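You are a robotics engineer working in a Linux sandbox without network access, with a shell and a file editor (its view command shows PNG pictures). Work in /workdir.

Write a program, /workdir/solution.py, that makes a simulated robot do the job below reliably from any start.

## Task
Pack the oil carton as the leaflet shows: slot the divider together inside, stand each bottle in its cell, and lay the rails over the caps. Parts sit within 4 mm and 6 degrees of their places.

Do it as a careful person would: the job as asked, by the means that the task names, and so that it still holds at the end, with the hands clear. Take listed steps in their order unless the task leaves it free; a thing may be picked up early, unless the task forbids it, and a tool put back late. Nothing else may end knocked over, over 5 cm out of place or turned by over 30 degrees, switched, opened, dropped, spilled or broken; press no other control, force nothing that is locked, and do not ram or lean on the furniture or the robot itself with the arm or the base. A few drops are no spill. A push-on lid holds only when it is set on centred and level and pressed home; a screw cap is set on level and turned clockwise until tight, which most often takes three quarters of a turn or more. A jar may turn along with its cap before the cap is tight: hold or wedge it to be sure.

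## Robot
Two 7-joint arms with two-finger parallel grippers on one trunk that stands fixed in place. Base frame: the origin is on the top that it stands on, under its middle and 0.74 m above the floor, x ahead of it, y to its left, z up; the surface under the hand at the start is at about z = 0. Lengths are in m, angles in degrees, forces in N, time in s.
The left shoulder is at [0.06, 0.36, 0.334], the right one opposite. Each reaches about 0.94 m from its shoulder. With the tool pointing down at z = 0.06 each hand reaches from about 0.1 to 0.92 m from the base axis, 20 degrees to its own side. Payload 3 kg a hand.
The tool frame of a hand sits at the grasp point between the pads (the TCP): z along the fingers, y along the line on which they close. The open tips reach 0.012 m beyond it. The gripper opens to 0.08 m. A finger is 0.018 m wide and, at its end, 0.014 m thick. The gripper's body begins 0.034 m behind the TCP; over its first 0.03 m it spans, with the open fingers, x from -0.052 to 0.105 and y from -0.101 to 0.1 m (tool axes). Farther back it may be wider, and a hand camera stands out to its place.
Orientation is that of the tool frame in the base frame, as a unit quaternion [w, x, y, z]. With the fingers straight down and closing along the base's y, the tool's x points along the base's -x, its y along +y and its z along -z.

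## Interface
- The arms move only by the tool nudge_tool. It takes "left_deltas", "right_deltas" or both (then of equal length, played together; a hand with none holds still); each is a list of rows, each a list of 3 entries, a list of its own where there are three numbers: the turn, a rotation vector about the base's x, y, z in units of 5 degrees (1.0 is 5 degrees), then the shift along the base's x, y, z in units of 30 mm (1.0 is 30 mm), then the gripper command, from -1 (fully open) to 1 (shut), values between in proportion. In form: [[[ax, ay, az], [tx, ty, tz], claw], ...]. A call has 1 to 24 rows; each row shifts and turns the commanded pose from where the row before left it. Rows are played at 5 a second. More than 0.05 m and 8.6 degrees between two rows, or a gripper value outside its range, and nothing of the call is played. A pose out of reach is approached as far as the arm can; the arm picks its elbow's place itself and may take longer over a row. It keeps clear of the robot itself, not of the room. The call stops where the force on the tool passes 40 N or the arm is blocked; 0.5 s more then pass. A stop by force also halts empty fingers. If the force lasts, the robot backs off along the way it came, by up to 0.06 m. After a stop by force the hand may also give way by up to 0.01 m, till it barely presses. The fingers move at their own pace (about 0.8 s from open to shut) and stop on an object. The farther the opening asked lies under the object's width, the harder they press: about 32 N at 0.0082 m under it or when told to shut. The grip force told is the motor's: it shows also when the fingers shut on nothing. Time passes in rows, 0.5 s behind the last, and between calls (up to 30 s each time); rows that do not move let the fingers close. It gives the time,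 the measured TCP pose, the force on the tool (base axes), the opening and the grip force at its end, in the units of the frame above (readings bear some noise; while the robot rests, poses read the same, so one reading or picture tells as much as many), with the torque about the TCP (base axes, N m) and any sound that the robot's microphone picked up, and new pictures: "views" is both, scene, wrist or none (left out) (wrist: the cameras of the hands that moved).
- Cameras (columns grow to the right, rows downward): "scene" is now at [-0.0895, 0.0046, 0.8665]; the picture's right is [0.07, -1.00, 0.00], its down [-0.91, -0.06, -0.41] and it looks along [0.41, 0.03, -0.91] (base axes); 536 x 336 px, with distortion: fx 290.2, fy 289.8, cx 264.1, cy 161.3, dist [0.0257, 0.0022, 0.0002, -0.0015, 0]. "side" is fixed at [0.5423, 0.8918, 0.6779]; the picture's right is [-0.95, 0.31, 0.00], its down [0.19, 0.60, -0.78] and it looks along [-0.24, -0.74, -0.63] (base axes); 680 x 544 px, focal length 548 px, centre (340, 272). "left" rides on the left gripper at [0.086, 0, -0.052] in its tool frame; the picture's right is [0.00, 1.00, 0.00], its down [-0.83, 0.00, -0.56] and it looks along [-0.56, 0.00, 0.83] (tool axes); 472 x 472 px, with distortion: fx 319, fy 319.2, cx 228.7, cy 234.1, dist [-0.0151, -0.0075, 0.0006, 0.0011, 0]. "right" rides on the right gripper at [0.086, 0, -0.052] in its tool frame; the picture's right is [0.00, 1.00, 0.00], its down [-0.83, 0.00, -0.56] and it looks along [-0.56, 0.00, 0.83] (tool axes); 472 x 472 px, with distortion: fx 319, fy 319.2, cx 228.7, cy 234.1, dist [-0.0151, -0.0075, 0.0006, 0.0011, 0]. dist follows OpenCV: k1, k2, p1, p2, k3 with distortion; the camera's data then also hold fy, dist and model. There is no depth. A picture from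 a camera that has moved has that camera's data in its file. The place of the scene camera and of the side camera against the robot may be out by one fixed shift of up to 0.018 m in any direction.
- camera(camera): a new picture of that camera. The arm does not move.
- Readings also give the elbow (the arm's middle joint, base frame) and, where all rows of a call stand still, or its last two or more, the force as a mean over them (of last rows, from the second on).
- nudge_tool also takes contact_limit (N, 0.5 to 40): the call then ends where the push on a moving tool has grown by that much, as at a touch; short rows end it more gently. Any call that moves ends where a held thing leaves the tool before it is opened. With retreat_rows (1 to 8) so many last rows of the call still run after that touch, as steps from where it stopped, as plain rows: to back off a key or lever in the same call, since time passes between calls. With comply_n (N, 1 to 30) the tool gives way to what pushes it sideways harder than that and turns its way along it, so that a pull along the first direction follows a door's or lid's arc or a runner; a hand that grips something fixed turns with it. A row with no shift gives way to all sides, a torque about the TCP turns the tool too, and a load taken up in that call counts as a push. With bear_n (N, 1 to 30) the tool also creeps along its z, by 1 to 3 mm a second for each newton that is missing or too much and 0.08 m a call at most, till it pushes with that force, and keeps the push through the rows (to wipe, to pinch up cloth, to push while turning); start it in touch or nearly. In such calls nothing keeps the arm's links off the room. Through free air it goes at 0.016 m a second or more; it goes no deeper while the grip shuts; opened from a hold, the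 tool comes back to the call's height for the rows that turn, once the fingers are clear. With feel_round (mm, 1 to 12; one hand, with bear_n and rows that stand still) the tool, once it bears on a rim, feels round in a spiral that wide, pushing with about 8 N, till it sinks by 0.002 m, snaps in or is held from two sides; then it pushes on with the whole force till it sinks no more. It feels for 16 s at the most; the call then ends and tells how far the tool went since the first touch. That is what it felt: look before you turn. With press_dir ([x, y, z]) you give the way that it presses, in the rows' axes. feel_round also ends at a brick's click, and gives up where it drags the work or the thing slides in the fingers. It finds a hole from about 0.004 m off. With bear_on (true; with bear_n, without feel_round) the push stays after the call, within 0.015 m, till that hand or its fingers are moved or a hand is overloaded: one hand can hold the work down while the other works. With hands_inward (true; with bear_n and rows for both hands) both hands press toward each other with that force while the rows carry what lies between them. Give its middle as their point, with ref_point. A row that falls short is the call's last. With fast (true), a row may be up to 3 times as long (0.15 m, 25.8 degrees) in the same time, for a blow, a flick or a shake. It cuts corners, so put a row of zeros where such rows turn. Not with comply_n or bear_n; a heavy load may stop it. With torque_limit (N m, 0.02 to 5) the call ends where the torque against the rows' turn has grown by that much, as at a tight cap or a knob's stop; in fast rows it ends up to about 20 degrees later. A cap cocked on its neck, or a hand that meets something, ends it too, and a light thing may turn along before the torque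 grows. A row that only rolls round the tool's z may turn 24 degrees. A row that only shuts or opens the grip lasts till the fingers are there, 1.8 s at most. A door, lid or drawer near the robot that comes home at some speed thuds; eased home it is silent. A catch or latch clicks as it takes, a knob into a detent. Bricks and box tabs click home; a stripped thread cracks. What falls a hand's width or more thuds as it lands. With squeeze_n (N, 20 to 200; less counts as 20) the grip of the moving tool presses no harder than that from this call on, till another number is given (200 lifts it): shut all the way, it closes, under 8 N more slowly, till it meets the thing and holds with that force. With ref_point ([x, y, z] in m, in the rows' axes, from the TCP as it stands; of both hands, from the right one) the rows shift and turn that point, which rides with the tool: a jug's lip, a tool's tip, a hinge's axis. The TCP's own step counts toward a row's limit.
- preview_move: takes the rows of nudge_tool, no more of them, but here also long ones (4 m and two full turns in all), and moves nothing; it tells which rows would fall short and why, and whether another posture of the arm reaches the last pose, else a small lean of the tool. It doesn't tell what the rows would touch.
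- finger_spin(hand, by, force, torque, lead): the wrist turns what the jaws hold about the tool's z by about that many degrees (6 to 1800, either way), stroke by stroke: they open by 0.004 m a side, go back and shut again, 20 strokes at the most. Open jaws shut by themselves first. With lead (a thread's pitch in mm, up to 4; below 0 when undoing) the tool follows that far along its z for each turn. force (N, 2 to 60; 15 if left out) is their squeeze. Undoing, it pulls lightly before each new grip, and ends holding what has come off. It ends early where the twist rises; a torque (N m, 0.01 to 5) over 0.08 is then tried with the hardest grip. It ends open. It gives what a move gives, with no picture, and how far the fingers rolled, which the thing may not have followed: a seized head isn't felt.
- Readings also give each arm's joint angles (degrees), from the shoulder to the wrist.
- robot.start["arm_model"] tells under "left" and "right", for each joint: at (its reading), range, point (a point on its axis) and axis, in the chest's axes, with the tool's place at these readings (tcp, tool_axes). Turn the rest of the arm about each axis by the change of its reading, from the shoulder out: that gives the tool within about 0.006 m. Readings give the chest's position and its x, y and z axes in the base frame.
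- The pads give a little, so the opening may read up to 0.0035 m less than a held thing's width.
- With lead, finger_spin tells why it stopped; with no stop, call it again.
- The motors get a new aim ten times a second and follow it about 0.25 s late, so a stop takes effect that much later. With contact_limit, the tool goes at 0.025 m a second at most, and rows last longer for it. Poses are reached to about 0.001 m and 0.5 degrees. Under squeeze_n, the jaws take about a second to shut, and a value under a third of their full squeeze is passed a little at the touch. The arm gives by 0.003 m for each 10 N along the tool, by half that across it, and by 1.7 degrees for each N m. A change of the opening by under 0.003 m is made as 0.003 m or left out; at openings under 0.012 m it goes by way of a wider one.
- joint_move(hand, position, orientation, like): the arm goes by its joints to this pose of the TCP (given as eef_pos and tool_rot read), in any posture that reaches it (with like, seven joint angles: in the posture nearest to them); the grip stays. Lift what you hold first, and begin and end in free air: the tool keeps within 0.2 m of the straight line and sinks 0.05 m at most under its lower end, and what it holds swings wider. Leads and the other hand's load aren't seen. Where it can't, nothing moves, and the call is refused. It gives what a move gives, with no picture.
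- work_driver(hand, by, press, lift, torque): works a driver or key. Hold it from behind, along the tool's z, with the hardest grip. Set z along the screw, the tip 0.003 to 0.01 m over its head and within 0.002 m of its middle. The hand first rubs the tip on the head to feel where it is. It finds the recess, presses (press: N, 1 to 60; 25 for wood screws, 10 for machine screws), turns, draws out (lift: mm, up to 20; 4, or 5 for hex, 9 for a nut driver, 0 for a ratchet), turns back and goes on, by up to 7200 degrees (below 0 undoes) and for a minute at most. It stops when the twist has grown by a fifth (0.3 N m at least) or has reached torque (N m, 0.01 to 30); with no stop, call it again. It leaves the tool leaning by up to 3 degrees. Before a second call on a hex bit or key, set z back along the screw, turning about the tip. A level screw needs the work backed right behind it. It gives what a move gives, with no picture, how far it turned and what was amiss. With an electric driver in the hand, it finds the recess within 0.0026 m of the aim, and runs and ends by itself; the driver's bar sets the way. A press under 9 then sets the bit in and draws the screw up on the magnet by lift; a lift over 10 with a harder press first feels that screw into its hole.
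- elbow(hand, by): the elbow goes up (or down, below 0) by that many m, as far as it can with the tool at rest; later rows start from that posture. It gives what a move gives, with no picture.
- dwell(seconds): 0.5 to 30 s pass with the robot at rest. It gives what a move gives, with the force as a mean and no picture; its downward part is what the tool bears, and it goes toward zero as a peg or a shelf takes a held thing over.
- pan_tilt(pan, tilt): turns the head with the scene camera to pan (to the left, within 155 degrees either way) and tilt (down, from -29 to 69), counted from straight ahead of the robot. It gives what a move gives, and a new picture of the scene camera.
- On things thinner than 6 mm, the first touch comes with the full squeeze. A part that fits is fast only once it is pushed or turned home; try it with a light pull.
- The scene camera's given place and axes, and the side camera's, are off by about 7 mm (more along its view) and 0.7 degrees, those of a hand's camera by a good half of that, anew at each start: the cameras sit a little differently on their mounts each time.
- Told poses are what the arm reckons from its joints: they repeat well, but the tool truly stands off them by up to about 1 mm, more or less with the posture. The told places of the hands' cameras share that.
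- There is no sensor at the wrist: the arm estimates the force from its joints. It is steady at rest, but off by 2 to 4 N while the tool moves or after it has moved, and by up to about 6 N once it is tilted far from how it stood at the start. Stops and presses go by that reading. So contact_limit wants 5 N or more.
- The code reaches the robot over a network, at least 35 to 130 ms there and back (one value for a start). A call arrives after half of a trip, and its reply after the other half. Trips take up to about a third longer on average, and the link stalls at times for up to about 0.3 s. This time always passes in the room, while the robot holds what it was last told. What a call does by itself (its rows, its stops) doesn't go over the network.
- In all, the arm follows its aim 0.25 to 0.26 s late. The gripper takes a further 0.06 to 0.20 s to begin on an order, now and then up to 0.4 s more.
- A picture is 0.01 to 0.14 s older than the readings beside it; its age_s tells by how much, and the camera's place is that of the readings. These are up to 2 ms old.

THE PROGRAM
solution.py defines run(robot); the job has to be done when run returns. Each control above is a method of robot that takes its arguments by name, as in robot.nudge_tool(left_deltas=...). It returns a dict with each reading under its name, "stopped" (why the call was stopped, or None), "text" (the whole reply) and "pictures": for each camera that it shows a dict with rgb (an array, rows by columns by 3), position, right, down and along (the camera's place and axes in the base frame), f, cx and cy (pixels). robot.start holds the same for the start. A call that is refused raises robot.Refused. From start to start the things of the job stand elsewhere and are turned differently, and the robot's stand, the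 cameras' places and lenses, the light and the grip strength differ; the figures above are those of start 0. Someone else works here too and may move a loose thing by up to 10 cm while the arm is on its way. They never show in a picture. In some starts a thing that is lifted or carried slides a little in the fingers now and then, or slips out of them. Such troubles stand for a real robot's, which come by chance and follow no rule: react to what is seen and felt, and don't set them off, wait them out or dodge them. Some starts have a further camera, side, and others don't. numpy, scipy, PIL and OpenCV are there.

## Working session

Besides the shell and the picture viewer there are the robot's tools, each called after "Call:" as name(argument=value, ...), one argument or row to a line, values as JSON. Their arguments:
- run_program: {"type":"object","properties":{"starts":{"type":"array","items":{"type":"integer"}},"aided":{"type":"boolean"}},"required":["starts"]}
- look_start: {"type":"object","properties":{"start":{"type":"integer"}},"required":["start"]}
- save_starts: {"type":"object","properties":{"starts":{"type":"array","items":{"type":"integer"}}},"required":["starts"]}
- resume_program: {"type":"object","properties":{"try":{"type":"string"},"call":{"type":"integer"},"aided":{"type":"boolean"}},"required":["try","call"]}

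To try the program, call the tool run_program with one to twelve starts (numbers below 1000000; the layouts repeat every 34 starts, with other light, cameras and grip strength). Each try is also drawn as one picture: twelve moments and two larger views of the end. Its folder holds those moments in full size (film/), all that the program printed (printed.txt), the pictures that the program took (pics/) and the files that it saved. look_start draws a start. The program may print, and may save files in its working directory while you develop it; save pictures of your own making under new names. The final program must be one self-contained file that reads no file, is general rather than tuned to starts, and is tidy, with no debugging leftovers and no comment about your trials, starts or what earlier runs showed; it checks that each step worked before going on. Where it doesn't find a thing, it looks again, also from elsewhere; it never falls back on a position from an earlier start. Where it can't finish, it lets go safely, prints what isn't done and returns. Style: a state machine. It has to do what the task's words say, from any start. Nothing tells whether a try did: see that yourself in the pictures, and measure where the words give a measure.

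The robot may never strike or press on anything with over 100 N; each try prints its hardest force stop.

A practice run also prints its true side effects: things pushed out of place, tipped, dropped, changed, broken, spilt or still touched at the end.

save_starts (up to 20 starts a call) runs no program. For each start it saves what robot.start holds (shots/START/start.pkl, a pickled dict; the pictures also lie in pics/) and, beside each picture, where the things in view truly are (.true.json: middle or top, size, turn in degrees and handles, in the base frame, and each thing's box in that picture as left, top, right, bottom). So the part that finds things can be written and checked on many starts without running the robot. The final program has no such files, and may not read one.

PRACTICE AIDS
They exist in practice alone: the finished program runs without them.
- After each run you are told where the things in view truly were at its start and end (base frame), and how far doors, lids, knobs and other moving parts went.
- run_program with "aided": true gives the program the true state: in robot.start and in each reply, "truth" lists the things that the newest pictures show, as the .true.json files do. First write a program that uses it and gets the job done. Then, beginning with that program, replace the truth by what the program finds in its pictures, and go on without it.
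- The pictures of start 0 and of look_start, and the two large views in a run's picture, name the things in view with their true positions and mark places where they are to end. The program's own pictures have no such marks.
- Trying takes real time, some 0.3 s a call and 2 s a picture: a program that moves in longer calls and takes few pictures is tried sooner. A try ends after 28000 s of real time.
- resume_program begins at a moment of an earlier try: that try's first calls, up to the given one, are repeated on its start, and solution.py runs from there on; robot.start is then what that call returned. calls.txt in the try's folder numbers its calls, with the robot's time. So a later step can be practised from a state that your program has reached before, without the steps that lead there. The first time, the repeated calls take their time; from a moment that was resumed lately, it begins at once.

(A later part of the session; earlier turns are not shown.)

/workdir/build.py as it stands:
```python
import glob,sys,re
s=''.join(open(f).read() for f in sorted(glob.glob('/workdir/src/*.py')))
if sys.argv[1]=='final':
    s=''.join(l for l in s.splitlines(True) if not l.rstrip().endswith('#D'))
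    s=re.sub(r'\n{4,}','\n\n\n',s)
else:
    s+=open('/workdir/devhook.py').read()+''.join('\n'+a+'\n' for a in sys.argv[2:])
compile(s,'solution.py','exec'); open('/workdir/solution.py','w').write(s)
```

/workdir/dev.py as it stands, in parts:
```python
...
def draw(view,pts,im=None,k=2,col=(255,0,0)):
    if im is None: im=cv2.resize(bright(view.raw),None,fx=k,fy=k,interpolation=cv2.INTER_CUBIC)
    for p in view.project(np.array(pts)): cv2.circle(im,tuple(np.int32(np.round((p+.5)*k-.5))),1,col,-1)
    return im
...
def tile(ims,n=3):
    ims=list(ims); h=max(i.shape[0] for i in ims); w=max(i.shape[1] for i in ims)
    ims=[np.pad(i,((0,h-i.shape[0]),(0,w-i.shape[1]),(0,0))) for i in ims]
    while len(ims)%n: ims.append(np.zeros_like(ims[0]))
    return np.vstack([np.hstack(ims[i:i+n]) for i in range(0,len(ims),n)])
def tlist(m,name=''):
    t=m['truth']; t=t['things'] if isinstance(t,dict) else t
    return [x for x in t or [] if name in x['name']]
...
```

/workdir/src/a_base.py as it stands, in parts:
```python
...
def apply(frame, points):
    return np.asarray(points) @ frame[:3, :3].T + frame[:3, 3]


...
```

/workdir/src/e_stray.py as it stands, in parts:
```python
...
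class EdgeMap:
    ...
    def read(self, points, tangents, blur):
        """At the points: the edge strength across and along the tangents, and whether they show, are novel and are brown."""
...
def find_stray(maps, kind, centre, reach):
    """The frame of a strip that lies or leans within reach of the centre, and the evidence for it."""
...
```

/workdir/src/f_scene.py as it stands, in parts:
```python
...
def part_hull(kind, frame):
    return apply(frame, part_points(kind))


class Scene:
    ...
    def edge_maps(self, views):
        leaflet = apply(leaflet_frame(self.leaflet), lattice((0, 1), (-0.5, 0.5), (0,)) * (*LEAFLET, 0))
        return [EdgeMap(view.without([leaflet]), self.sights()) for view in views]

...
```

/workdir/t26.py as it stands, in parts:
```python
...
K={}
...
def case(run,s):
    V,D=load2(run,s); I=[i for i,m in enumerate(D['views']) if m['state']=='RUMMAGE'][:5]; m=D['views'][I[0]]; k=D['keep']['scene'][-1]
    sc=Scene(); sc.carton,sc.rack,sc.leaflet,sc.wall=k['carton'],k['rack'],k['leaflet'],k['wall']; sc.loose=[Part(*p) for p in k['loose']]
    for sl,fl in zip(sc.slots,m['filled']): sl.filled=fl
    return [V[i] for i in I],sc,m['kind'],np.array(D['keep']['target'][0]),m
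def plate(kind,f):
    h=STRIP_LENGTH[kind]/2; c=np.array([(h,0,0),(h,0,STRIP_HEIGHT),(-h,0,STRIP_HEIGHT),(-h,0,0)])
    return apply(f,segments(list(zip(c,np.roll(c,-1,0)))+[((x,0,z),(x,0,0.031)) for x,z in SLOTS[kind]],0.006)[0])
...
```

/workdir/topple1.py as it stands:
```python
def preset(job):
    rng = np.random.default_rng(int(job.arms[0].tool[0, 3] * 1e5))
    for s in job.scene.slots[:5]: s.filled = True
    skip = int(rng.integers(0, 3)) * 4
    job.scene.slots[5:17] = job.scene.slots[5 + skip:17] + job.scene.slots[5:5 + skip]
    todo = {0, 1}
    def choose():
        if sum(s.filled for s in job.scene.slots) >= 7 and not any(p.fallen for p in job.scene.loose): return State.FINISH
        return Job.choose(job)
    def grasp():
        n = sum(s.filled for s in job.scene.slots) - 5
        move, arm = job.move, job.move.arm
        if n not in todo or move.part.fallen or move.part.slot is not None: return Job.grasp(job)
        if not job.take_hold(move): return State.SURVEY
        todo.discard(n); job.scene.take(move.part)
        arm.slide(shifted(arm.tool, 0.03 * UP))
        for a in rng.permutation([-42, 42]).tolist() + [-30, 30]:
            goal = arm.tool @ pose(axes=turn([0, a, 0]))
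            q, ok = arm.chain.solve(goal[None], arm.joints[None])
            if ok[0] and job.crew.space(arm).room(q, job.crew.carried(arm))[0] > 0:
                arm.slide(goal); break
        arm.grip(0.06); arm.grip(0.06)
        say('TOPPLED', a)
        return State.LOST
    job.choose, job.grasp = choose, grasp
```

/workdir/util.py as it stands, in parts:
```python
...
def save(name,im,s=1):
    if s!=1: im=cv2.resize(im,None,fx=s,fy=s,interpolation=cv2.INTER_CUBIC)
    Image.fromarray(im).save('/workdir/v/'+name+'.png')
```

Call:
run_program(
  starts=[36,38,52,54,56,58],
  aided=true,
)

```text
start 36: the program ran to its end; ended at 3 s after 2 calls; force stops 0; side effects: none; picture: runs/024_start36/film.png
truly, at the start (base frame, m): oil carton middle [0.314, 0.02, 0.038], turned -90.0 degrees; short strip middle [0.417, 0.164, 0.039], turned 179.0 degrees; short strip middle [0.418, 0.199, 0.039], turned 179.0 degrees; short strip middle [0.418, 0.234, 0.039], turned 179.0 degrees; long strip middle [0.419, 0.269, 0.039], turned 179.0 degrees; long strip middle [0.42, 0.304, 0.039], turned 179.0 degrees; blue oil bottle middle [0.128, -0.022, 0.048], turned 34.0 degrees; green oil bottle middle [0.065, -0.226, 0.048], turned -88.0 degrees; green oil bottle middle [0.299, -0.153, 0.048], turned -53.0 degrees; blue oil bottle middle [0.293, -0.275, 0.048], turned -153.0 degrees; orange oil bottle middle [0.399, -0.262, 0.048], turned -2.0 degrees; orange oil bottle middle [0.517, -0.246, 0.048], turned 170.0 degrees; orange oil bottle middle [0.19, -0.128, 0.048], turned -124.0 degrees; orange oil bottle middle [0.41, -0.186, 0.048], turned 135.0 degrees; blue oil bottle middle [0.434, -0.073, 0.048], turned -37.0 degrees; green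 oil bottle middle [0.344, -0.369, 0.048], turned 15.0 degrees
truly, at the end (base frame, m): oil carton middle [0.314, 0.02, 0.038], turned -90.0 degrees; short strip middle [0.417, 0.164, 0.039], turned 179.0 degrees; short strip middle [0.418, 0.199, 0.039], turned 179.0 degrees; short strip middle [0.418, 0.234, 0.039], turned 179.0 degrees; long strip middle [0.419, 0.269, 0.039], turned 179.0 degrees; long strip middle [0.42, 0.304, 0.039], turned 179.0 degrees; blue oil bottle middle [0.128, -0.022, 0.048], turned 34.0 degrees; green oil bottle middle [0.065, -0.226, 0.048], turned -88.0 degrees; green oil bottle middle [0.299, -0.153, 0.048], turned -53.0 degrees; blue oil bottle middle [0.293, -0.275, 0.048], turned -153.0 degrees; orange oil bottle middle [0.399, -0.262, 0.048], turned -2.0 degrees; orange oil bottle middle [0.517, -0.246, 0.048], turned 170.0 degrees; orange oil bottle middle [0.19, -0.128, 0.048], turned -124.0 degrees; orange oil bottle middle [0.41, -0.186, 0.048], turned 135.0 degrees; blue oil bottle middle [0.434, -0.073, 0.048], turned -37.0 degrees; green oil bottle middle [0.344, -0.369, 0.048], turned 15.0 degrees
CRASH

start 38: the program ran to its end; ended at 3 s after 2 calls; force stops 0; side effects: none; picture: runs/024_start38/film.png
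truly, at the start (base frame, m): oil carton middle [0.305, 0.015, 0.038], turned -92.0 degrees; short strip middle [0.369, 0.177, 0.039], turned -177.0 degrees; short strip middle [0.368, 0.212, 0.039], turned -177.0 degrees; short strip middle [0.366, 0.247, 0.039], turned -177.0 degrees; long strip middle [0.364, 0.282, 0.039], turned -177.0 degrees; long strip middle [0.363, 0.317, 0.039], turned -177.0 degrees; blue oil bottle middle [0.185, -0.346, 0.048], turned -6.0 degrees; green oil bottle middle [0.176, 0.104, 0.048], turned 80.0 degrees; green oil bottle middle [0.439, -0.11, 0.048], turned -173.0 degrees; blue oil bottle middle [0.406, -0.178, 0.048], turned -22.0 degrees; orange oil bottle middle [0.349, -0.311, 0.048], turned -153.0 degrees; orange oil bottle middle [0.171, -0.193, 0.048], turned -19.0 degrees; orange oil bottle middle [0.086, -0.198, 0.048], turned -57.0 degrees; orange oil bottle middle [0.502, -0.247, 0.048], turned 105.0 degrees; blue oil bottle middle [0.243, -0.245, 0.048], turned -132.0 degrees; green oil bottle middle [0.5, -0.362, 0.048], turned 171.0 degrees
truly, at the end (base frame, m): oil carton middle [0.305, 0.015, 0.038], turned -92.0 degrees; short strip middle [0.369, 0.177, 0.039], turned -177.0 degrees; short strip middle [0.368, 0.212, 0.039], turned -177.0 degrees; short strip middle [0.366, 0.247, 0.039], turned -177.0 degrees; long strip middle [0.364, 0.282, 0.039], turned -177.0 degrees; long strip middle [0.363, 0.317, 0.039], turned -177.0 degrees; blue oil bottle middle [0.185, -0.346, 0.048], turned -6.0 degrees; green oil bottle middle [0.176, 0.104, 0.048], turned 80.0 degrees; green oil bottle middle [0.439, -0.11, 0.048], turned -173.0 degrees; blue oil bottle middle [0.406, -0.178, 0.048], turned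 -22.0 degrees; orange oil bottle middle [0.349, -0.311, 0.048], turned -153.0 degrees; orange oil bottle middle [0.171, -0.193, 0.048], turned -19.0 degrees; orange oil bottle middle [0.086, -0.198, 0.048], turned -57.0 degrees; orange oil bottle middle [0.502, -0.247, 0.048], turned 105.0 degrees; blue oil bottle middle [0.243, -0.245, 0.048], turned -132.0 degrees; green oil bottle middle [0.5, -0.362, 0.048], turned 171.0 degrees
CRASH

start 52: the program ran to its end; ended at 3 s after 2 calls; force stops 0; side effects: none; picture: runs/024_start52/film.png
truly, at the start (base frame, m): oil carton middle [0.314, 0.07, 0.038], turned -90.0 degrees; short strip middle [0.337, 0.229, 0.039], turned 167.0 degrees; short strip middle [0.345, 0.263, 0.039], turned 167.0 degrees; short strip middle [0.353, 0.297, 0.039], turned 167.0 degrees; long strip middle [0.361, 0.331, 0.039], turned 167.0 degrees; long strip middle [0.369, 0.366, 0.039], turned 167.0 degrees; blue oil bottle middle [0.085, 0.107, 0.048], turned -93.0 degrees; green oil bottle middle [0.25, -0.225, 0.048], turned -51.0 degrees; green oil bottle middle [0.304, -0.153, 0.048], turned -150.0 degrees; blue oil bottle middle [0.448, -0.022, 0.048], turned -126.0 degrees; orange oil bottle middle [0.456, -0.1, 0.048], turned -106.0 degrees; orange oil bottle middle [0.374, -0.252, 0.048], turned 30.0 degrees; orange oil bottle middle [0.331, -0.08, 0.048], turned -56.0 degrees; orange oil bottle middle [0.562, -0.257, 0.048], turned -114.0 degrees; blue oil bottle middle [0.439, 0.102, 0.048], turned -133.0 degrees; green oil bottle middle [0.481, -0.277, 0.048], turned -135.0 degrees
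truly, at the end (base frame, m): oil carton middle [0.314, 0.07, 0.038], turned -90.0 degrees; short strip middle [0.337, 0.229, 0.039], turned 167.0 degrees; short strip middle [0.345, 0.263, 0.039], turned 167.0 degrees; short strip middle [0.353, 0.297, 0.039], turned 167.0 degrees; long strip middle [0.361, 0.331, 0.039], turned 167.0 degrees; long strip middle [0.369, 0.366, 0.039], turned 167.0 degrees; blue oil bottle middle [0.085, 0.107, 0.048], turned -93.0 degrees; green oil bottle middle [0.25, -0.225, 0.048], turned -51.0 degrees; green oil bottle middle [0.304, -0.153, 0.048], turned -150.0 degrees; blue oil bottle middle [0.448, -0.022, 0.048], turned -126.0 degrees; orange oil bottle middle [0.456, -0.1, 0.048], turned -106.0 degrees; orange oil bottle middle [0.374, -0.252, 0.048], turned 30.0 degrees; orange oil bottle middle [0.331, -0.08, 0.048], turned -56.0 degrees; orange oil bottle middle [0.562, -0.257, 0.048], turned -114.0 degrees; blue oil bottle middle [0.439, 0.102, 0.048], turned -133.0 degrees; green oil bottle middle [0.481, -0.277, 0.048], turned -135.0 degrees
CRASH

start 54: the program ran to its end; ended at 2 s after 2 calls; force stops 0; side effects: none; picture: runs/024_start54/film.png
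truly, at the start (base frame, m): oil carton middle [0.264, 0.155, 0.038], turned -95.0 degrees; short strip middle [0.265, 0.325, 0.039], turned 178.0 degrees; short strip middle [0.266, 0.36, 0.039], turned 178.0 degrees; short strip middle [0.267, 0.395, 0.039], turned 178.0 degrees; long strip middle [0.269, 0.43, 0.039], turned 178.0 degrees; long strip middle [0.27, 0.465, 0.039], turned 178.0 degrees; blue oil bottle middle [0.23, -0.007, 0.048], turned 165.0 degrees; green oil bottle middle [0.13, -0.043, 0.048], turned -149.0 degrees; green oil bottle middle [0.367, -0.269, 0.048], turned 132.0 degrees; blue oil bottle middle [0.122, -0.128, 0.048], turned 4.0 degrees; orange oil bottle middle [0.378, -0.073, 0.048], turned -78.0 degrees; orange oil bottle middle [0.335, -0.141, 0.048], turned -166.0 degrees; orange oil bottle middle [0.399, 0.066, 0.048], turned -97.0 degrees; orange oil bottle middle [0.044, -0.134, 0.048], turned 22.0 degrees; blue oil bottle middle [0.302, -0.075, 0.048], turned 88.0 degrees; green oil bottle middle [0.137, 0.198, 0.048], turned 18.0 degrees
truly, at the end (base frame, m): oil carton middle [0.264, 0.155, 0.038], turned -95.0 degrees; short strip middle [0.265, 0.325, 0.039], turned 178.0 degrees; short strip middle [0.266, 0.36, 0.039], turned 178.0 degrees; short strip middle [0.267, 0.395, 0.039], turned 178.0 degrees; long strip middle [0.269, 0.43, 0.039], turned 178.0 degrees; long strip middle [0.27, 0.465, 0.039], turned 178.0 degrees; blue oil bottle middle [0.23, -0.007, 0.048], turned 165.0 degrees; green oil bottle middle [0.13, -0.043, 0.048], turned -149.0 degrees; green oil bottle middle [0.367, -0.269, 0.048], turned 132.0 degrees; blue oil bottle middle [0.122, -0.128, 0.048], turned 4.0 degrees; orange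 oil bottle middle [0.378, -0.073, 0.048], turned -78.0 degrees; orange oil bottle middle [0.335, -0.141, 0.048], turned -166.0 degrees; orange oil bottle middle [0.399, 0.066, 0.048], turned -97.0 degrees; orange oil bottle middle [0.044, -0.134, 0.048], turned 22.0 degrees; blue oil bottle middle [0.302, -0.075, 0.048], turned 88.0 degrees; green oil bottle middle [0.137, 0.198, 0.048], turned 18.0 degrees
CRASH

start 56: the program ran to its end; ended at 2 s after 2 calls; force stops 0; side effects: none; picture: runs/024_start56/film.png
truly, at the start (base frame, m): oil carton middle [0.325, 0.014, 0.038], turned -84.0 degrees; short strip middle [0.332, 0.174, 0.039], turned -170.0 degrees; short strip middle [0.326, 0.209, 0.039], turned -170.0 degrees; short strip middle [0.32, 0.243, 0.039], turned -170.0 degrees; long strip middle [0.314, 0.278, 0.039], turned -170.0 degrees; long strip middle [0.309, 0.312, 0.039], turned -170.0 degrees; green oil bottle middle [0.532, -0.346, 0.048], turned -29.0 degrees; green oil bottle middle [0.46, 0.07, 0.048], turned -100.0 degrees; blue oil bottle middle [0.209, -0.161, 0.048], turned -127.0 degrees; orange oil bottle middle [0.376, -0.481, 0.048], turned 148.0 degrees; orange oil bottle middle [0.359, -0.141, 0.048], turned -96.0 degrees; orange oil bottle middle [0.268, -0.263, 0.048], turned -138.0 degrees; orange oil bottle middle [0.615, -0.135, 0.048], turned 28.0 degrees; blue oil bottle middle [0.475, -0.131, 0.048], turned 172.0 degrees; green oil bottle middle [0.16, -0.076, 0.048], turned -126.0 degrees; green oil bottle middle [0.38, -0.287, 0.048], turned 139.0 degrees
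truly, at the end (base frame, m): oil carton middle [0.325, 0.014, 0.038], turned -84.0 degrees; short strip middle [0.332, 0.174, 0.039], turned -170.0 degrees; short strip middle [0.326, 0.209, 0.039], turned -170.0 degrees; short strip middle [0.32, 0.243, 0.039], turned -170.0 degrees; long strip middle [0.314, 0.278, 0.039], turned -170.0 degrees; long strip middle [0.309, 0.312, 0.039], turned -170.0 degrees; green oil bottle middle [0.532, -0.346, 0.048], turned -29.0 degrees; green oil bottle middle [0.46, 0.07, 0.048], turned -100.0 degrees; blue oil bottle middle [0.209, -0.161, 0.048], turned -127.0 degrees; orange oil bottle middle [0.376, -0.481, 0.048], turned 148.0 degrees; orange oil bottle middle [0.359, -0.141, 0.048], turned -96.0 degrees; orange oil bottle middle [0.268, -0.263, 0.048], turned -138.0 degrees; orange oil bottle middle [0.615, -0.135, 0.048], turned 28.0 degrees; blue oil bottle middle [0.475, -0.131, 0.048], turned 172.0 degrees; green oil bottle middle [0.16, -0.076, 0.048], turned -126.0 degrees; green oil bottle middle [0.38, -0.287, 0.048], turned 139.0 degrees
CRASH

start 58: the program ran to its end; ended at 3 s after 2 calls; force stops 0; side effects: none; picture: runs/024_start58/film.png
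truly, at the start (base frame, m): oil carton middle [0.323, -0.049, 0.038], turned -93.0 degrees; short strip middle [0.312, 0.141, 0.039], turned -153.0 degrees; short strip middle [0.296, 0.172, 0.039], turned -153.0 degrees; short strip middle [0.28, 0.204, 0.039], turned -153.0 degrees; long strip middle [0.264, 0.235, 0.039], turned -153.0 degrees; long strip middle [0.249, 0.266, 0.039], turned -153.0 degrees; blue oil bottle middle [0.321, -0.203, 0.048], turned -27.0 degrees; green oil bottle middle [0.463, 0.06, 0.048], turned -146.0 degrees; green oil bottle middle [0.423, -0.338, 0.048], turned 175.0 degrees; blue oil bottle middle [0.188, 0.054, 0.048], turned 6.0 degrees; orange oil bottle middle [0.411, -0.213, 0.048], turned -47.0 degrees; orange oil bottle middle [0.25, -0.281, 0.048], turned 36.0 degrees; orange oil bottle middle [0.521, -0.395, 0.048], turned -100.0 degrees; orange oil bottle middle [0.069, -0.23, 0.048], turned 101.0 degrees; blue oil bottle middle [0.445, -0.144, 0.048], turned 8.0 degrees; green oil bottle middle [0.557, -0.31, 0.048], turned -152.0 degrees
truly, at the end (base frame, m): oil carton middle [0.323, -0.049, 0.038], turned -93.0 degrees; short strip middle [0.312, 0.141, 0.039], turned -153.0 degrees; short strip middle [0.296, 0.172, 0.039], turned -153.0 degrees; short strip middle [0.28, 0.204, 0.039], turned -153.0 degrees; long strip middle [0.264, 0.235, 0.039], turned -153.0 degrees; long strip middle [0.249, 0.266, 0.039], turned -153.0 degrees; blue oil bottle middle [0.321, -0.203, 0.048], turned -27.0 degrees; green oil bottle middle [0.463, 0.06, 0.048], turned -146.0 degrees; green oil bottle middle [0.423, -0.338, 0.048], turned 175.0 degrees; blue oil bottle middle [0.188, 0.054, 0.048], turned 6.0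 degrees; orange oil bottle middle [0.411, -0.213, 0.048], turned -47.0 degrees; orange oil bottle middle [0.25, -0.281, 0.048], turned 36.0 degrees; orange oil bottle middle [0.521, -0.395, 0.048], turned -100.0 degrees; orange oil bottle middle [0.069, -0.23, 0.048], turned 101.0 degrees; blue oil bottle middle [0.445, -0.144, 0.048], turned 8.0 degrees; green oil bottle middle [0.557, -0.31, 0.048], turned -152.0 degrees
CRASH
```

```bash
cd /workdir && cat runs/024_start36/out.txt
```

```text
#0 v-1 -- WAKE
#2 v-1 -- SURVEY
#2 v-1 CRASH Traceback (most recent call last):
  File "solution.py", line 2683, in dev_run
    job.run()
    ~~~~~~~^^
  File "solution.py", line 2166, in run
    state = getattr(self, state.name.lower())()
  File "solution.py", line 2187, in survey
    views = [self.crew.look_at(arm, (x, arm.side * y, 0), 0.55, yaws) for x, y in SURVEY_POINTS[::-arm.side]]
             ~~~~~~~~~~~~~~~~~^^^^^^^^^^^^^^^^^^^^^^^^^^^^^^^^^^^^^^^
  File "solution.py", line 1975, in look_at
    self.park(self.other(arm))
    ~~~~~~~~~^^^^^^^^^^^^^^^^^
  File "solution.py", line 1965, in park
    if np.abs(arm.joints - arm.parked).max() > 15 and not self.travel(arm, arm.parked):
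                                                          ~~~~~~~~~~~^^^^^^^^^^^^^^^^^
  File "solution.py", line 1950, in travel
    way = self.space(arm).route(joints, self.carried(arm))
          ~~~~~~~~~~^^^^^
  File "solution.py", line 1939, in space
    return Space(arm, other.chain, other.joints, self.scene.blocks() + held)
                                                 ~~~~~~~~~~~~~~~~~^^
  File "solution.py", line 1551, in blocks
    blocks += part_blocks(slot.kind, self.frame_of(slot))
                                     ~~~~~~~~~~~~~^^^^^^
  File "solution.py", line 1472, in frame_of
    return spot_pose(self.carton) @ slot.frame
           ~~~~~~~~~^^^^^^^^^^^^^
  File "solution.py", line 88, in spot_pose
    c, s = np.cos(np.radians(spot[2])), np.sin(np.radians(spot[2]))
                             ~~~~^^^
TypeError: 'NoneType' object is not subscriptable

#2 v-1 END cpu 0 time [2.8]
```

```bash
cd /workdir && python - <<'EOF'
s=open('topple1.py').read()
s=s.replace("    for s in job.scene.slots[:5]: s.filled = True\n","").replace("    def choose():\n","    def choose():\n        for s in job.scene.slots[:5]: s.filled = True\n")
open('topple1.py','w').write(s)
EOF
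python build.py dev "$(cat topple1.py)"
```

```text
(no output)
```

Call:
run_program(
  starts=[36,54],
  aided=true,
)

```text
start 36: the program ran to its end; ended at 651 s after 332 calls; force stops 0; side effects: none; picture: runs/025_start36/film.png
truly, at the start (base frame, m): oil carton middle [0.314, 0.02, 0.038], turned -90.0 degrees; short strip middle [0.417, 0.164, 0.039], turned 179.0 degrees; short strip middle [0.418, 0.199, 0.039], turned 179.0 degrees; short strip middle [0.418, 0.234, 0.039], turned 179.0 degrees; long strip middle [0.419, 0.269, 0.039], turned 179.0 degrees; long strip middle [0.42, 0.304, 0.039], turned 179.0 degrees; blue oil bottle middle [0.128, -0.022, 0.048], turned 34.0 degrees; green oil bottle middle [0.065, -0.226, 0.048], turned -88.0 degrees; green oil bottle middle [0.299, -0.153, 0.048], turned -53.0 degrees; blue oil bottle middle [0.293, -0.275, 0.048], turned -153.0 degrees; orange oil bottle middle [0.399, -0.262, 0.048], turned -2.0 degrees; orange oil bottle middle [0.517, -0.246, 0.048], turned 170.0 degrees; orange oil bottle middle [0.19, -0.128, 0.048], turned -124.0 degrees; orange oil bottle middle [0.41, -0.186, 0.048], turned 135.0 degrees; blue oil bottle middle [0.434, -0.073, 0.048], turned -37.0 degrees; green oil bottle middle [0.344, -0.369, 0.048], turned 15.0 degrees
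truly, at the end (base frame, m): oil carton middle [0.314, 0.02, 0.038], turned -90.0 degrees; short strip middle [0.407, 0.161, 0.039], turned -177.0 degrees; short strip middle [0.405, 0.196, 0.039], turned -177.0 degrees; short strip middle [0.404, 0.231, 0.039], turned -177.0 degrees; long strip middle [0.402, 0.266, 0.039], turned -177.0 degrees; long strip middle [0.399, 0.301, 0.039], turned -178.0 degrees; blue oil bottle middle [0.128, -0.022, 0.048], turned 34.0 degrees; green oil bottle middle [0.264, -0.005, 0.054], turned -118.0 degrees; green oil bottle middle [0.363, 0.045, 0.054], turned 170.0 degrees; blue oil bottle middle [0.293, -0.275, 0.048], turned -153.0 degrees; orange oil bottle middle [0.399, -0.262, 0.048], turned -2.0 degrees; orange oil bottle middle [0.517, -0.246, 0.048], turned 170.0 degrees; orange oil bottle middle [0.19, -0.128, 0.048], turned -124.0 degrees; orange oil bottle middle [0.41, -0.186, 0.048], turned 135.0 degrees; blue oil bottle middle [0.434, -0.073, 0.048], turned -37.0 degrees; green oil bottle middle [0.363, -0.005, 0.054], turned 15.0 degrees
Not packed: green, orange, orange, orange, orange, blue, blue, blue, blue, rail, rail, rail

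start 54: the program ran to its end; ended at 48 s after 28 calls; force stops 0; side effects: none; picture: runs/025_start54/film.png
truly, at the start (base frame, m): oil carton middle [0.264, 0.155, 0.038], turned -95.0 degrees; short strip middle [0.265, 0.325, 0.039], turned 178.0 degrees; short strip middle [0.266, 0.36, 0.039], turned 178.0 degrees; short strip middle [0.267, 0.395, 0.039], turned 178.0 degrees; long strip middle [0.269, 0.43, 0.039], turned 178.0 degrees; long strip middle [0.27, 0.465, 0.039], turned 178.0 degrees; blue oil bottle middle [0.23, -0.007, 0.048], turned 165.0 degrees; green oil bottle middle [0.13, -0.043, 0.048], turned -149.0 degrees; green oil bottle middle [0.367, -0.269, 0.048], turned 132.0 degrees; blue oil bottle middle [0.122, -0.128, 0.048], turned 4.0 degrees; orange oil bottle middle [0.378, -0.073, 0.048], turned -78.0 degrees; orange oil bottle middle [0.335, -0.141, 0.048], turned -166.0 degrees; orange oil bottle middle [0.399, 0.066, 0.048], turned -97.0 degrees; orange oil bottle middle [0.044, -0.134, 0.048], turned 22.0 degrees; blue oil bottle middle [0.302, -0.075, 0.048], turned 88.0 degrees; green oil bottle middle [0.137, 0.198, 0.048], turned 18.0 degrees
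truly, at the end (base frame, m): oil carton middle [0.264, 0.155, 0.038], turned -95.0 degrees; short strip middle [0.265, 0.325, 0.039], turned 178.0 degrees; short strip middle [0.266, 0.36, 0.039], turned 178.0 degrees; short strip middle [0.267, 0.395, 0.039], turned 178.0 degrees; long strip middle [0.269, 0.43, 0.039], turned 178.0 degrees; long strip middle [0.27, 0.465, 0.039], turned 178.0 degrees; blue oil bottle middle [0.23, -0.007, 0.048], turned 165.0 degrees; green oil bottle middle [0.13, -0.043, 0.048], turned -149.0 degrees; green oil bottle middle [0.367, -0.269, 0.048], turned 132.0 degrees; blue oil bottle middle [0.122, -0.128, 0.048], turned 4.0 degrees; orange oil bottle middle [0.378, -0.073, 0.048], turned -78.0 degrees; orange oil bottle middle [0.335, -0.141, 0.048], turned -166.0 degrees; orange oil bottle middle [0.399, 0.066, 0.048], turned -97.0 degrees; orange oil bottle middle [0.044, -0.134, 0.048], turned 22.0 degrees; blue oil bottle middle [0.302, -0.075, 0.048], turned 88.0 degrees; green oil bottle middle [0.137, 0.198, 0.048], turned 18.0 degrees
CRASH
```

```bash
cd /workdir && tail -n 25 runs/025_start54/out.txt | cut -c1-200; cut -c1-190 runs/025_start36/out.txt | grep -v "^#[0-9]* v[0-9]* \(fallen\|find_carton\|route\)" | head -150
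```

```text
#26 v8 fallen orange [480. 424.   0.] 0.49 2 0.2
#28 v9 rack [268.   395.09  -2.5 ] 0.8584
#28 v9 survey [264.22 154.88  85.34] [268.   395.09  -2.5 ] [0.49 0.14 0.18] 0.7 bbbbgggglloooorrrsss
#28 v9 -- CHOOSE
#28 v9 CRASH Traceback (most recent call last):
  File "solution.py", line 2683, in dev_run
    job.run()
    ~~~~~~~^^
  File "solution.py", line 2166, in run
    state = getattr(self, state.name.lower())()
  File "solution.py", line 2696, in choose
    return Job.choose(job)
           ~~~~~~~~~~^^^^^
  File "solution.py", line 2351, in choose
    self.move = self.planner.plan(slot, parts) if parts else None
                ~~~~~~~~~~~~~~~~~^^^^^^^^^^^^^
  File "solution.py", line 1819, in plan
    move = self.fetch(slot, [part]) if part in parts else self.best_move([part], self.spare_goals(part))
                                                                                 ~~~~~~~~~~~~~~~~^^^^^^
  File "solution.py", line 1795, in spare_goals
    seat, tried, goals = self.scene.frame_of(self.scene.empty(part.kind)[0]), [], []
                                             ~~~~~~~~~~~~~~~~~~~~~~~~~~~^^^
IndexError: list index out of range

#28 v9 END cpu 11 time [48.0]
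#0 v-1 -- WAKE
#2 v-1 -- SURVEY
#16 v5 leaflet [526.62  18.25  -0.02] 1.0
#16 v5 -- CALIBRATE
#19 v6 calib right 2 [-0.76 -0.95 -0.35] [-0.14  0.12 -0.07] [313.9   20.1   89.87] 0.89
#25 v8 calib left 3 [-0.37 -1.26 -0.71] [-0.38  0.09 -0.11] [313.61  20.1   89.94] 0.91
#25 v8 -- LOCATE
#27 v9 rack [418.11 233.4   -1.8 ] 0.841
#27 v9 survey [313.61  20.1   89.94] [418.11 233.4   -1.8 ] [ 0.53  0.02 -0.02] 0.748 bbbbgggglloooorrrsss
#27 v9 -- CHOOSE
#27 v9 plan green left 2.6 PROPER hold 0 [ 298.4  -152.85] [ 51.  17.  14. 115.  -1.  58.  20.] slot
#30 v10 sight green 1.0 [0.45 0.38 0.  ] [0. 0. 0.]
#32 v11 sight green 1.0 [-0.3   0.15  0.  ] [0. 0. 0.]
#35 v11 grip [ 0.55 -0.09 -0.  ] 0.0215
#40 v12 TOPPLED -42
#40 v12 -- LOST
#40 v12 LOST green [ 298.1 -152.6  116. ] 0.0605
#44 v14 -- SURVEY
#59 v20 -- LOCATE
#61 v21 rack [418.46 232.83  -1.1 ] 0.8246
#61 v21 survey [313.76  20.08  89.9 ] [418.46 232.83  -1.1 ] [ 0.53  0.02 -0.02] 0.748 bbbbgggglloooorrrsss
#61 v21 -- CHOOSE
#61 v21 plan green left 16.2 ACROSS hold 28 [ 326.99 -181.25] [ 57.  30.  11. 103. -11.  72.  32.] [0.6  0.38]
#64 v22 sight green 0.85 [0.   0.45 0.1 ] [ 0.44  0.   -0.  ]
#66 v23 sight green 0.93 [0.   0.61 0.35] [ 0.45  0.   -0.  ]
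#69 v23 grip [0.22 0.28 0.31] 0.039
#74 v24 -- SET_DOWN
#80 v25 -- CHOOSE
#80 v25 plan green right 2.9 PROPER hold 2 [ 342.95 -368.44] [ -1. -23.  -0. 161.  -1.  63.  -1.] slot
#84 v26 sight green 0.98 [-0.14 -0.85  0.  ] [0. 0. 0.]
#86 v27 sight green 0.98 [ 0.5  -0.39  0.  ] [0. 0. 0.]
#89 v27 grip [0.51 0.08 0.4 ] 0.0215
#93 v28 -- INSERT
#94 v29 shifts 0.0702 1.0
#94 v29 held 1.0 [0. 0. 0.] [0. 0. 0.] 21.5
#94 v29 carton True [ 0.33 -0.32  0.  ] 0.88 0.83 [ 0.33 -0.32  0.  ] 0.88
#96 v29 at seat [-0.46 -0.49  0.36] [-0.13  0.04  0.  ]
#100 v30 carton True [-0.23  0.    0.01] 0.86 0.77 [-0.23  0.    0.02] 0.86
#100 v30 sight green 1.0 [-0.57 -0.63  0.  ] [0. 0. 0.]
#100 v30 -- CHOOSE
#100 v30 plan green right 10.1 PROPER hold 4 [ 200.5 -262.2] [ 26. -24.   7. 164.   4.  85.  -1.] slot
#103 v31 sight green 0.98 [ 0.36 -0.93  0.  ] [0. 0. 0.]
#105 v32 sight green 0.88 [ 0.01 -0.37  0.  ] [0. 0. 0.]
#108 v32 grip [-0.09  0.16 -0.09] 0.0215
#113 v33 TOPPLED 30
#113 v33 -- LOST
#113 v33 LOST green [ 201.4 -263.8  116.7] 0.0605
#117 v35 -- SURVEY
#130 v41 -- LOCATE
#132 v42 rack [418.61 233.39  -1.8 ] 0.827
#132 v42 survey [313.98  20.16  89.85] [418.61 233.39  -1.8 ] [ 0.53  0.02 -0.02] 0.748 bbbbggglloooorrrsss
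#132 v42 -- CHOOSE
#132 v42 plan green right 12.4 PROPER hold 5 [  64.71 -223.97] [ 56. -18.  17. 164.  13.  94.   2.] [ 0.4  -0.35]
#137 v43 sight green 1.0 [-0.07 -1.71  0.  ] [0. 0. 0.]
#138 v43 NOTE nudge_tool {'right hand out of reach, approached as far as the arm can': "row 4 (row 4: the arm would meet the robot's body; short by 0.021 m and 0.0 degrees)"}
#139 v43 -- SURVEY
#152 v49 -- LOCATE
#154 v50 rack [418.45 233.49  -1.8 ] 0.8374
#154 v50 survey [313.92  19.99  89.9 ] [418.45 233.49  -1.8 ] [ 0.53  0.02 -0.02] 0.748 bbbbggglloooorrrsss
#154 v50 -- CHOOSE
#154 v50 plan green right 14.4 PROPER hold 5 [  64.62 -224.44] [ 56. -19.  17. 164.  13.  94.   2.] [ 0.4  -0.35]
#159 v51 sight green 0.95 [-0.03 -1.18  0.  ] [0. 0. 0.]
#161 v52 sight green 0.85 [1.   0.16 0.  ] [0. 0. 0.]
#164 v52 grip [-0.57 -0.34 -0.39] 0.0211
#168 v53 -- SET_DOWN
#169 v54 shifts 0.2176 1.0
#169 v54 held 1.0 [0. 0. 0.] [0. 0. 0.] 21.1
#174 v54 -- CHOOSE
#174 v54 plan green right 2.6 PROPER hold 0 [ 400. -350.] [  1. -19.   0. 158.   1.  51.   1.] slot
#177 v55 sight green 0.92 [-1.39  0.65  0.  ] [0. 0. 0.]
#179 v56 sight green 1.0 [-0.09  0.25  0.  ] [0. 0. 0.]
#182 v56 grip [-0.46 -0.2  -0.18] 0.0215
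#186 v57 -- INSERT
#187 v58 shifts 0.1006 1.0
#187 v58 held 1.0 [0. 0. 0.] [0. 0. 0.] 21.5
#187 v58 carton True [-0.25 -0.33  0.05] 0.89 0.8 [-0.32 -0.34  0.06] 0.9
#189 v58 at seat [-0.75 -0.17  1.25] [ 0.05 -0.03 -0.05]
#193 v59 carton True [-0.19  0.16 -0.03] 0.75 0.69 [-0.27  0.17 -0.03] 0.77
#193 v59 sight green 1.0 [-0.67  0.12  0.  ] [0. 0. 0.]
#193 v59 -- CHOOSE
#193 v59 plan green left 23.2 PROPER hold 5 [597.52 380.32] [ -91.   30.   74.  148. -113.   17.   84.] slot
#198 v60 sight green 0.95 [ 0.    1.46 -0.2 ] [ 0.64  0.   -0.  ]
#200 v61 sight green 0.81 [ 0.    0.82 -0.47] [ 0.42  0.   -0.  ]
#202 v61 NOTE nudge_tool {'stopped': "stopped in row 2 (left hand): the force on the tool changed by as much as was asked; the commanded pose now lies on the row's line, as far along as the 
#202 v61 grip [-12.94   0.29 -21.63] 0.0421
#205 v61 -- SURVEY
#219 v67 -- LOCATE
#221 v68 rack [409.99 232.13   0.3 ] 0.8206
#221 v68 survey [313.88  19.92  89.9 ] [409.99 232.13   0.3 ] [ 0.53  0.02 -0.02] 0.748 bbbbgglloooorrrsss
#221 v68 -- CHOOSE
#221 v68 plan green left 30.1 PROPER hold 5 [597.15 378.67] [  81.  -48. -100.  151. -112.   33.   72.] slot
#225 v69 sight green 0.94 [ 0.    0.11 -0.52] [-0.38  0.    0.  ]
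#227 v70 sight green 0.76 [ 0.    1.18 -0.43] [ 0.87  0.   -0.  ]
#229 v70 NOTE nudge_tool {'stopped': "stopped in row 2 (left hand): the force on the tool changed by as much as was asked; the commanded pose now lies on the row's line, as far along as the 
#229 v70 grip [-11.25  -0.59 -20.87] 0.0421
#232 v70 -- SURVEY
#246 v76 -- LOCATE
#248 v77 rack [403.46 230.62   3.2 ] 0.7932
#248 v77 survey [313.65  20.11  89.93] [403.46 230.62   3.2 ] [ 0.53  0.02 -0.02] 0.748 bbbbgglloooorrrsss
#248 v77 -- CHOOSE
#248 v77 plan green left 20.9 PROPER hold 7 [597.24 380.67] [ -5.   5.   0. 145.  27.  34. -28.] [0.42 0.48]
#251 v78 sight green 0.92 [0.   1.58 0.74] [ 0.97  0.   -0.  ]
#253 v79 sight green 0.95 [ 0.   -0.06 -0.47] [-0.1  0.   0. ]
#255 v79 NOTE nudge_tool {'stopped': "stopped in row 4 (left hand): the force on the tool changed by as much as was asked; the commanded pose now lies on the row's line, as far along as the 
#255 v79 grip [ 0.29  0.01 -0.83] 0.0421
#258 v79 -- SURVEY
#272 v85 -- LOCATE
#274 v86 rack [403.46 230.87   2.8 ] 0.786
#274 v86 survey [313.75  19.71  89.95] [403.46 230.87   2.8 ] [ 0.53  0.02 -0.02] 0.748 bbbbgglloooorrrsss
#274 v86 -- CHOOSE
#274 v86 plan green left 24.0 PROPER hold 7 [597.6  380.11] [ -7.  16.   2. 130.  24.  38. -24.] [0.42 0.48]
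#277 v87 sight green 0.94 [0.   0.98 0.72] [ 0.76  0.   -0.  ]
#279 v88 sight green 0.93 [ 0.   -0.44  0.02] [-0.06  0.    0.  ]
#282 v88 grip [-0.03 -0.38  0.72] 0.0211
#286 v89 -- SET_DOWN
#287 v90 shifts 0.1199 1.0
#287 v90 held 1.0 [0. 0. 0.] [0. 0. 0.] 21.1
#292 v90 -- CHOOSE
#292 v90 plan green left 2.5 PROPER hold 0 [425. 475.] [-14. -12.  -4. 151.  -1.  51.  -1.] slot
#295 v91 sight green 1.0 [-0.91 -0.41  0.  ] [0. 0. 0.]
#297 v92 sight green 1.0 [-0.26 -0.15  0.  ] [0. 0. 0.]
#300 v92 grip [ 0.11  0.12 -0.18] 0.0215
#304 v93 -- INSERT
#305 v94 shifts 0.2101 1.0
#305 v94 held 1.0 [0. 0. 0.] [0. 0. 0.] 21.5
#305 v94 carton True [-0.47  1.04  0.07] 0.9 0.82 [-0.62  1.07  0.05] 0.9
#307 v94 at seat [ 0.23  0.63 -0.05] [0.11 0.08 0.25]
#311 v95 carton True [-0.28 -0.05 -0.06] 0.96 0.89 [-0.33 -0.06 -0.07] 0.96
#311 v95 sight green 0.94 [ 0.01 -0.35  0.  ] [0. 0. 0.]
#311 v95 -- CHOOSE
#311 v95 plan green left 10.5 ACROSS hold 16 [ 176.36 -277.53] [ 55.  30.  20. 111.  16.  38. -90.] [0.42 0.48]
#312 v95 REFUSED joint_move it found no way there; nothing moved
#312 v95 -- CHOOSE
#312 v95 plan green left 11.6 ACROSS hold 16 [ 176.36 -277.53] [ 33.  37.  44. 111.  -9.  37. -74.] [0.42 0.48]
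#315 v96 sight green 0.94 [0.   0.34 0.42] [ 0.01  0.   -0.  ]
#317 v97 sight green 1.0 [0.   0.19 0.14] [ 0.1  0.  -0. ]
#320 v97 grip [-0.21 -0.16 -0.25] 0.039
#325 v98 -- SET_DOWN
#331 v99 -- CHOOSE
#331 v99 -- FINISH
#332 v99 END cpu 234 time [651.4]
```

```bash
cd /workdir && cat show.py; python show.py 25 36 22 25 60 61 62 65 78 79 98; ls v | tail -3; ls runs/025_start36/film | head -20
```

```text
# python show.py RUN START views... -> v/a.png, and the log lines of that range
from dev import *
r,s,*I=map(int,sys.argv[1:]); V,D=load2(r,s); ims=[]
for i in I:
    im=bright(V[i].raw).copy(); cv2.putText(im,str(i),(5,20),0,0.7,(255,255,0),2); ims.append(cv2.resize(im,(400,400),interpolation=cv2.INTER_AREA))
save('a',tile(ims,3 if len(ims)!=4 else 2))
m2.png
o1
o2
00_0s.png
01_27s.png
02_51s.png
03_69s.png
04_95s.png
05_149s.png
06_188s.png
07_257s.png
08_339s.png
09_411s.png
10_521s.png
11_651s.png
```

View /workdir/v/a.png

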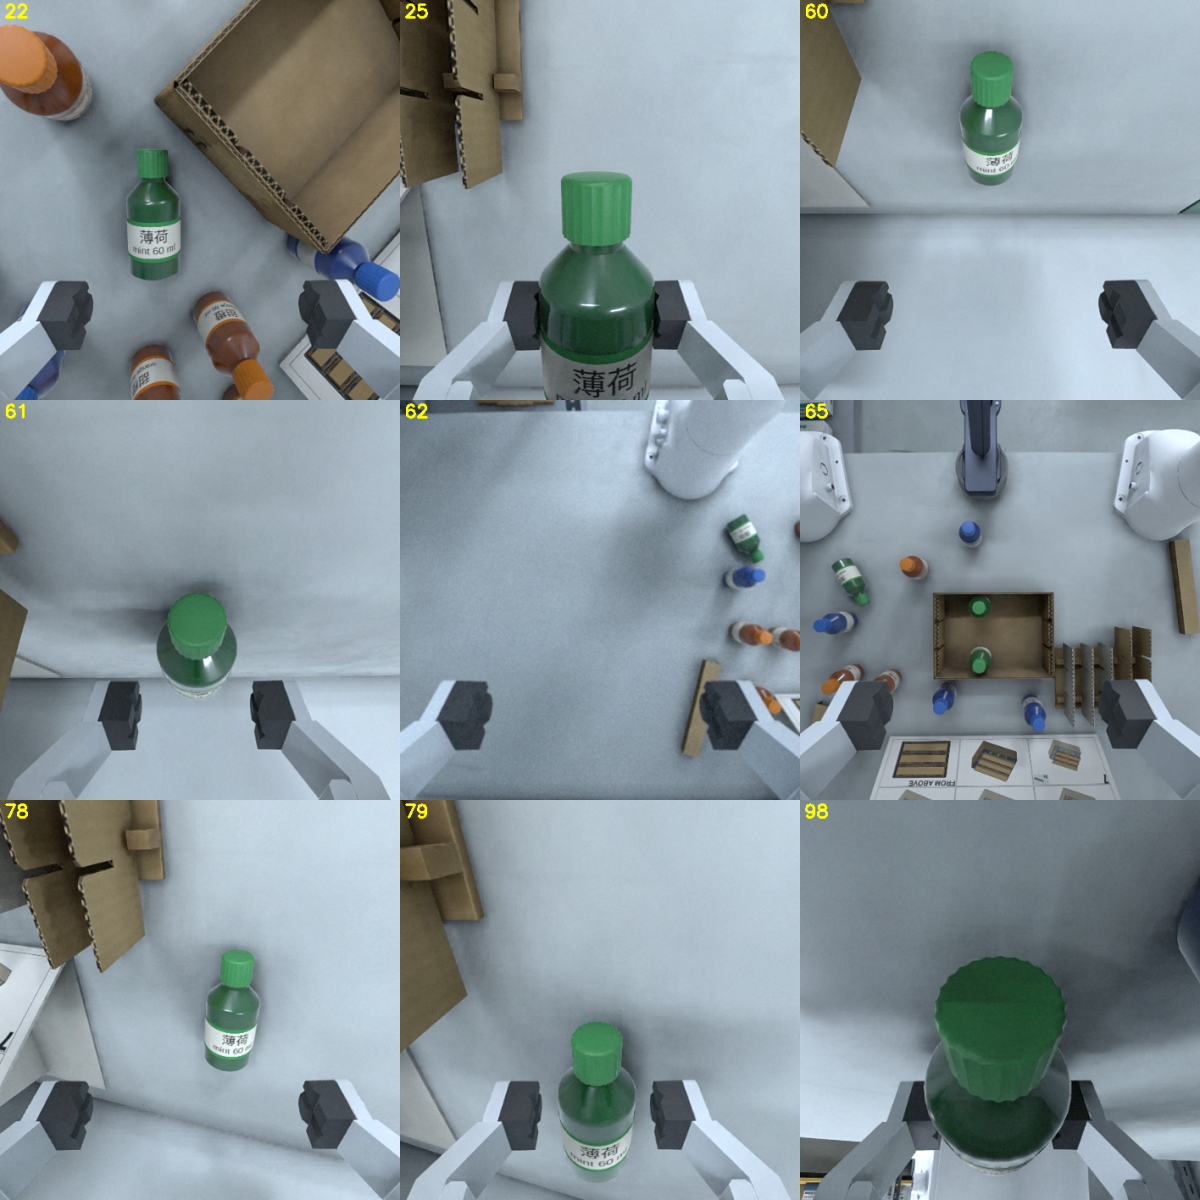

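```bash
cd /workdir && cat > t30.py <<'EOF'
from t26 import *
s=int(sys.argv[1]); views,sc,kind,target,m=case(21,s)
maps=sc.edge_maps(views)
f,score=find_stray(maps,kind,target,0.25)
T=min((x for v in views for x in tlist(v.m,kind)),key=lambda x:np.linalg.norm(np.array(x['centre'][:2])-target[:2]) if abs(x.get('tilt',0) or 0)>3 else 9)
print(kind,T)
for g,sv in sorted(K['strays'],key=lambda x:-x[1]): print(round(sv,3),apply(g,(0,0,0.031))*1000,g[:3,2],part_hull(kind,g)[:,2].min().round(3))
ims=[]
for v in views:
    im=draw(v,plate(kind,f),k=1); ims.append(cv2.resize(im,(400,400),interpolation=cv2.INTER_AREA))
save('a',tile(ims,3))
EOF
OMP_NUM_THREADS=1 python t30.py 52
```

```text
short {'name': 'short strip', 'centre': [0.333, 0.207, 0.023], 'size': [0.144, 0.003, 0.062], 'yaw': 179.0, 'tilt': 117, 'foot_top_z': [0.0, 0.047]}
0.193 [263.41 427.72  38.33] [-0.21  0.72 -0.66] 0.01
0.193 [263.07 426.24  40.26] [ 0.23 -0.72  0.65] 0.011
0.193 [263.75 427.61  38.39] [-0.21  0.72 -0.66] 0.01
0.193 [258.78 427.6   38.31] [ 0.18 -0.73  0.66] 0.011
0.192 [263.56 426.85  39.24] [-0.22  0.73 -0.65] 0.01
0.188 [265.21 425.46  41.48] [ 0.25 -0.72  0.65] 0.012
0.165 [333.22 206.41  27.46] [ 0.02 -0.96 -0.27] 0.01
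0.134 [332.26 207.26  27.77] [-0.01 -0.99 -0.13] 0.019
0.127 [329.53 211.7   46.27] [-0.07 -0.83  0.56] 0.022
0.094 [328.83 211.33  47.56] [ 0.08  0.82 -0.56] 0.021
0.094 [329.03 211.74  47.34] [ 0.07  0.81 -0.58] 0.022
0.073 [329.99 208.4   43.  ] [ 0.07  0.93 -0.37] 0.023
```

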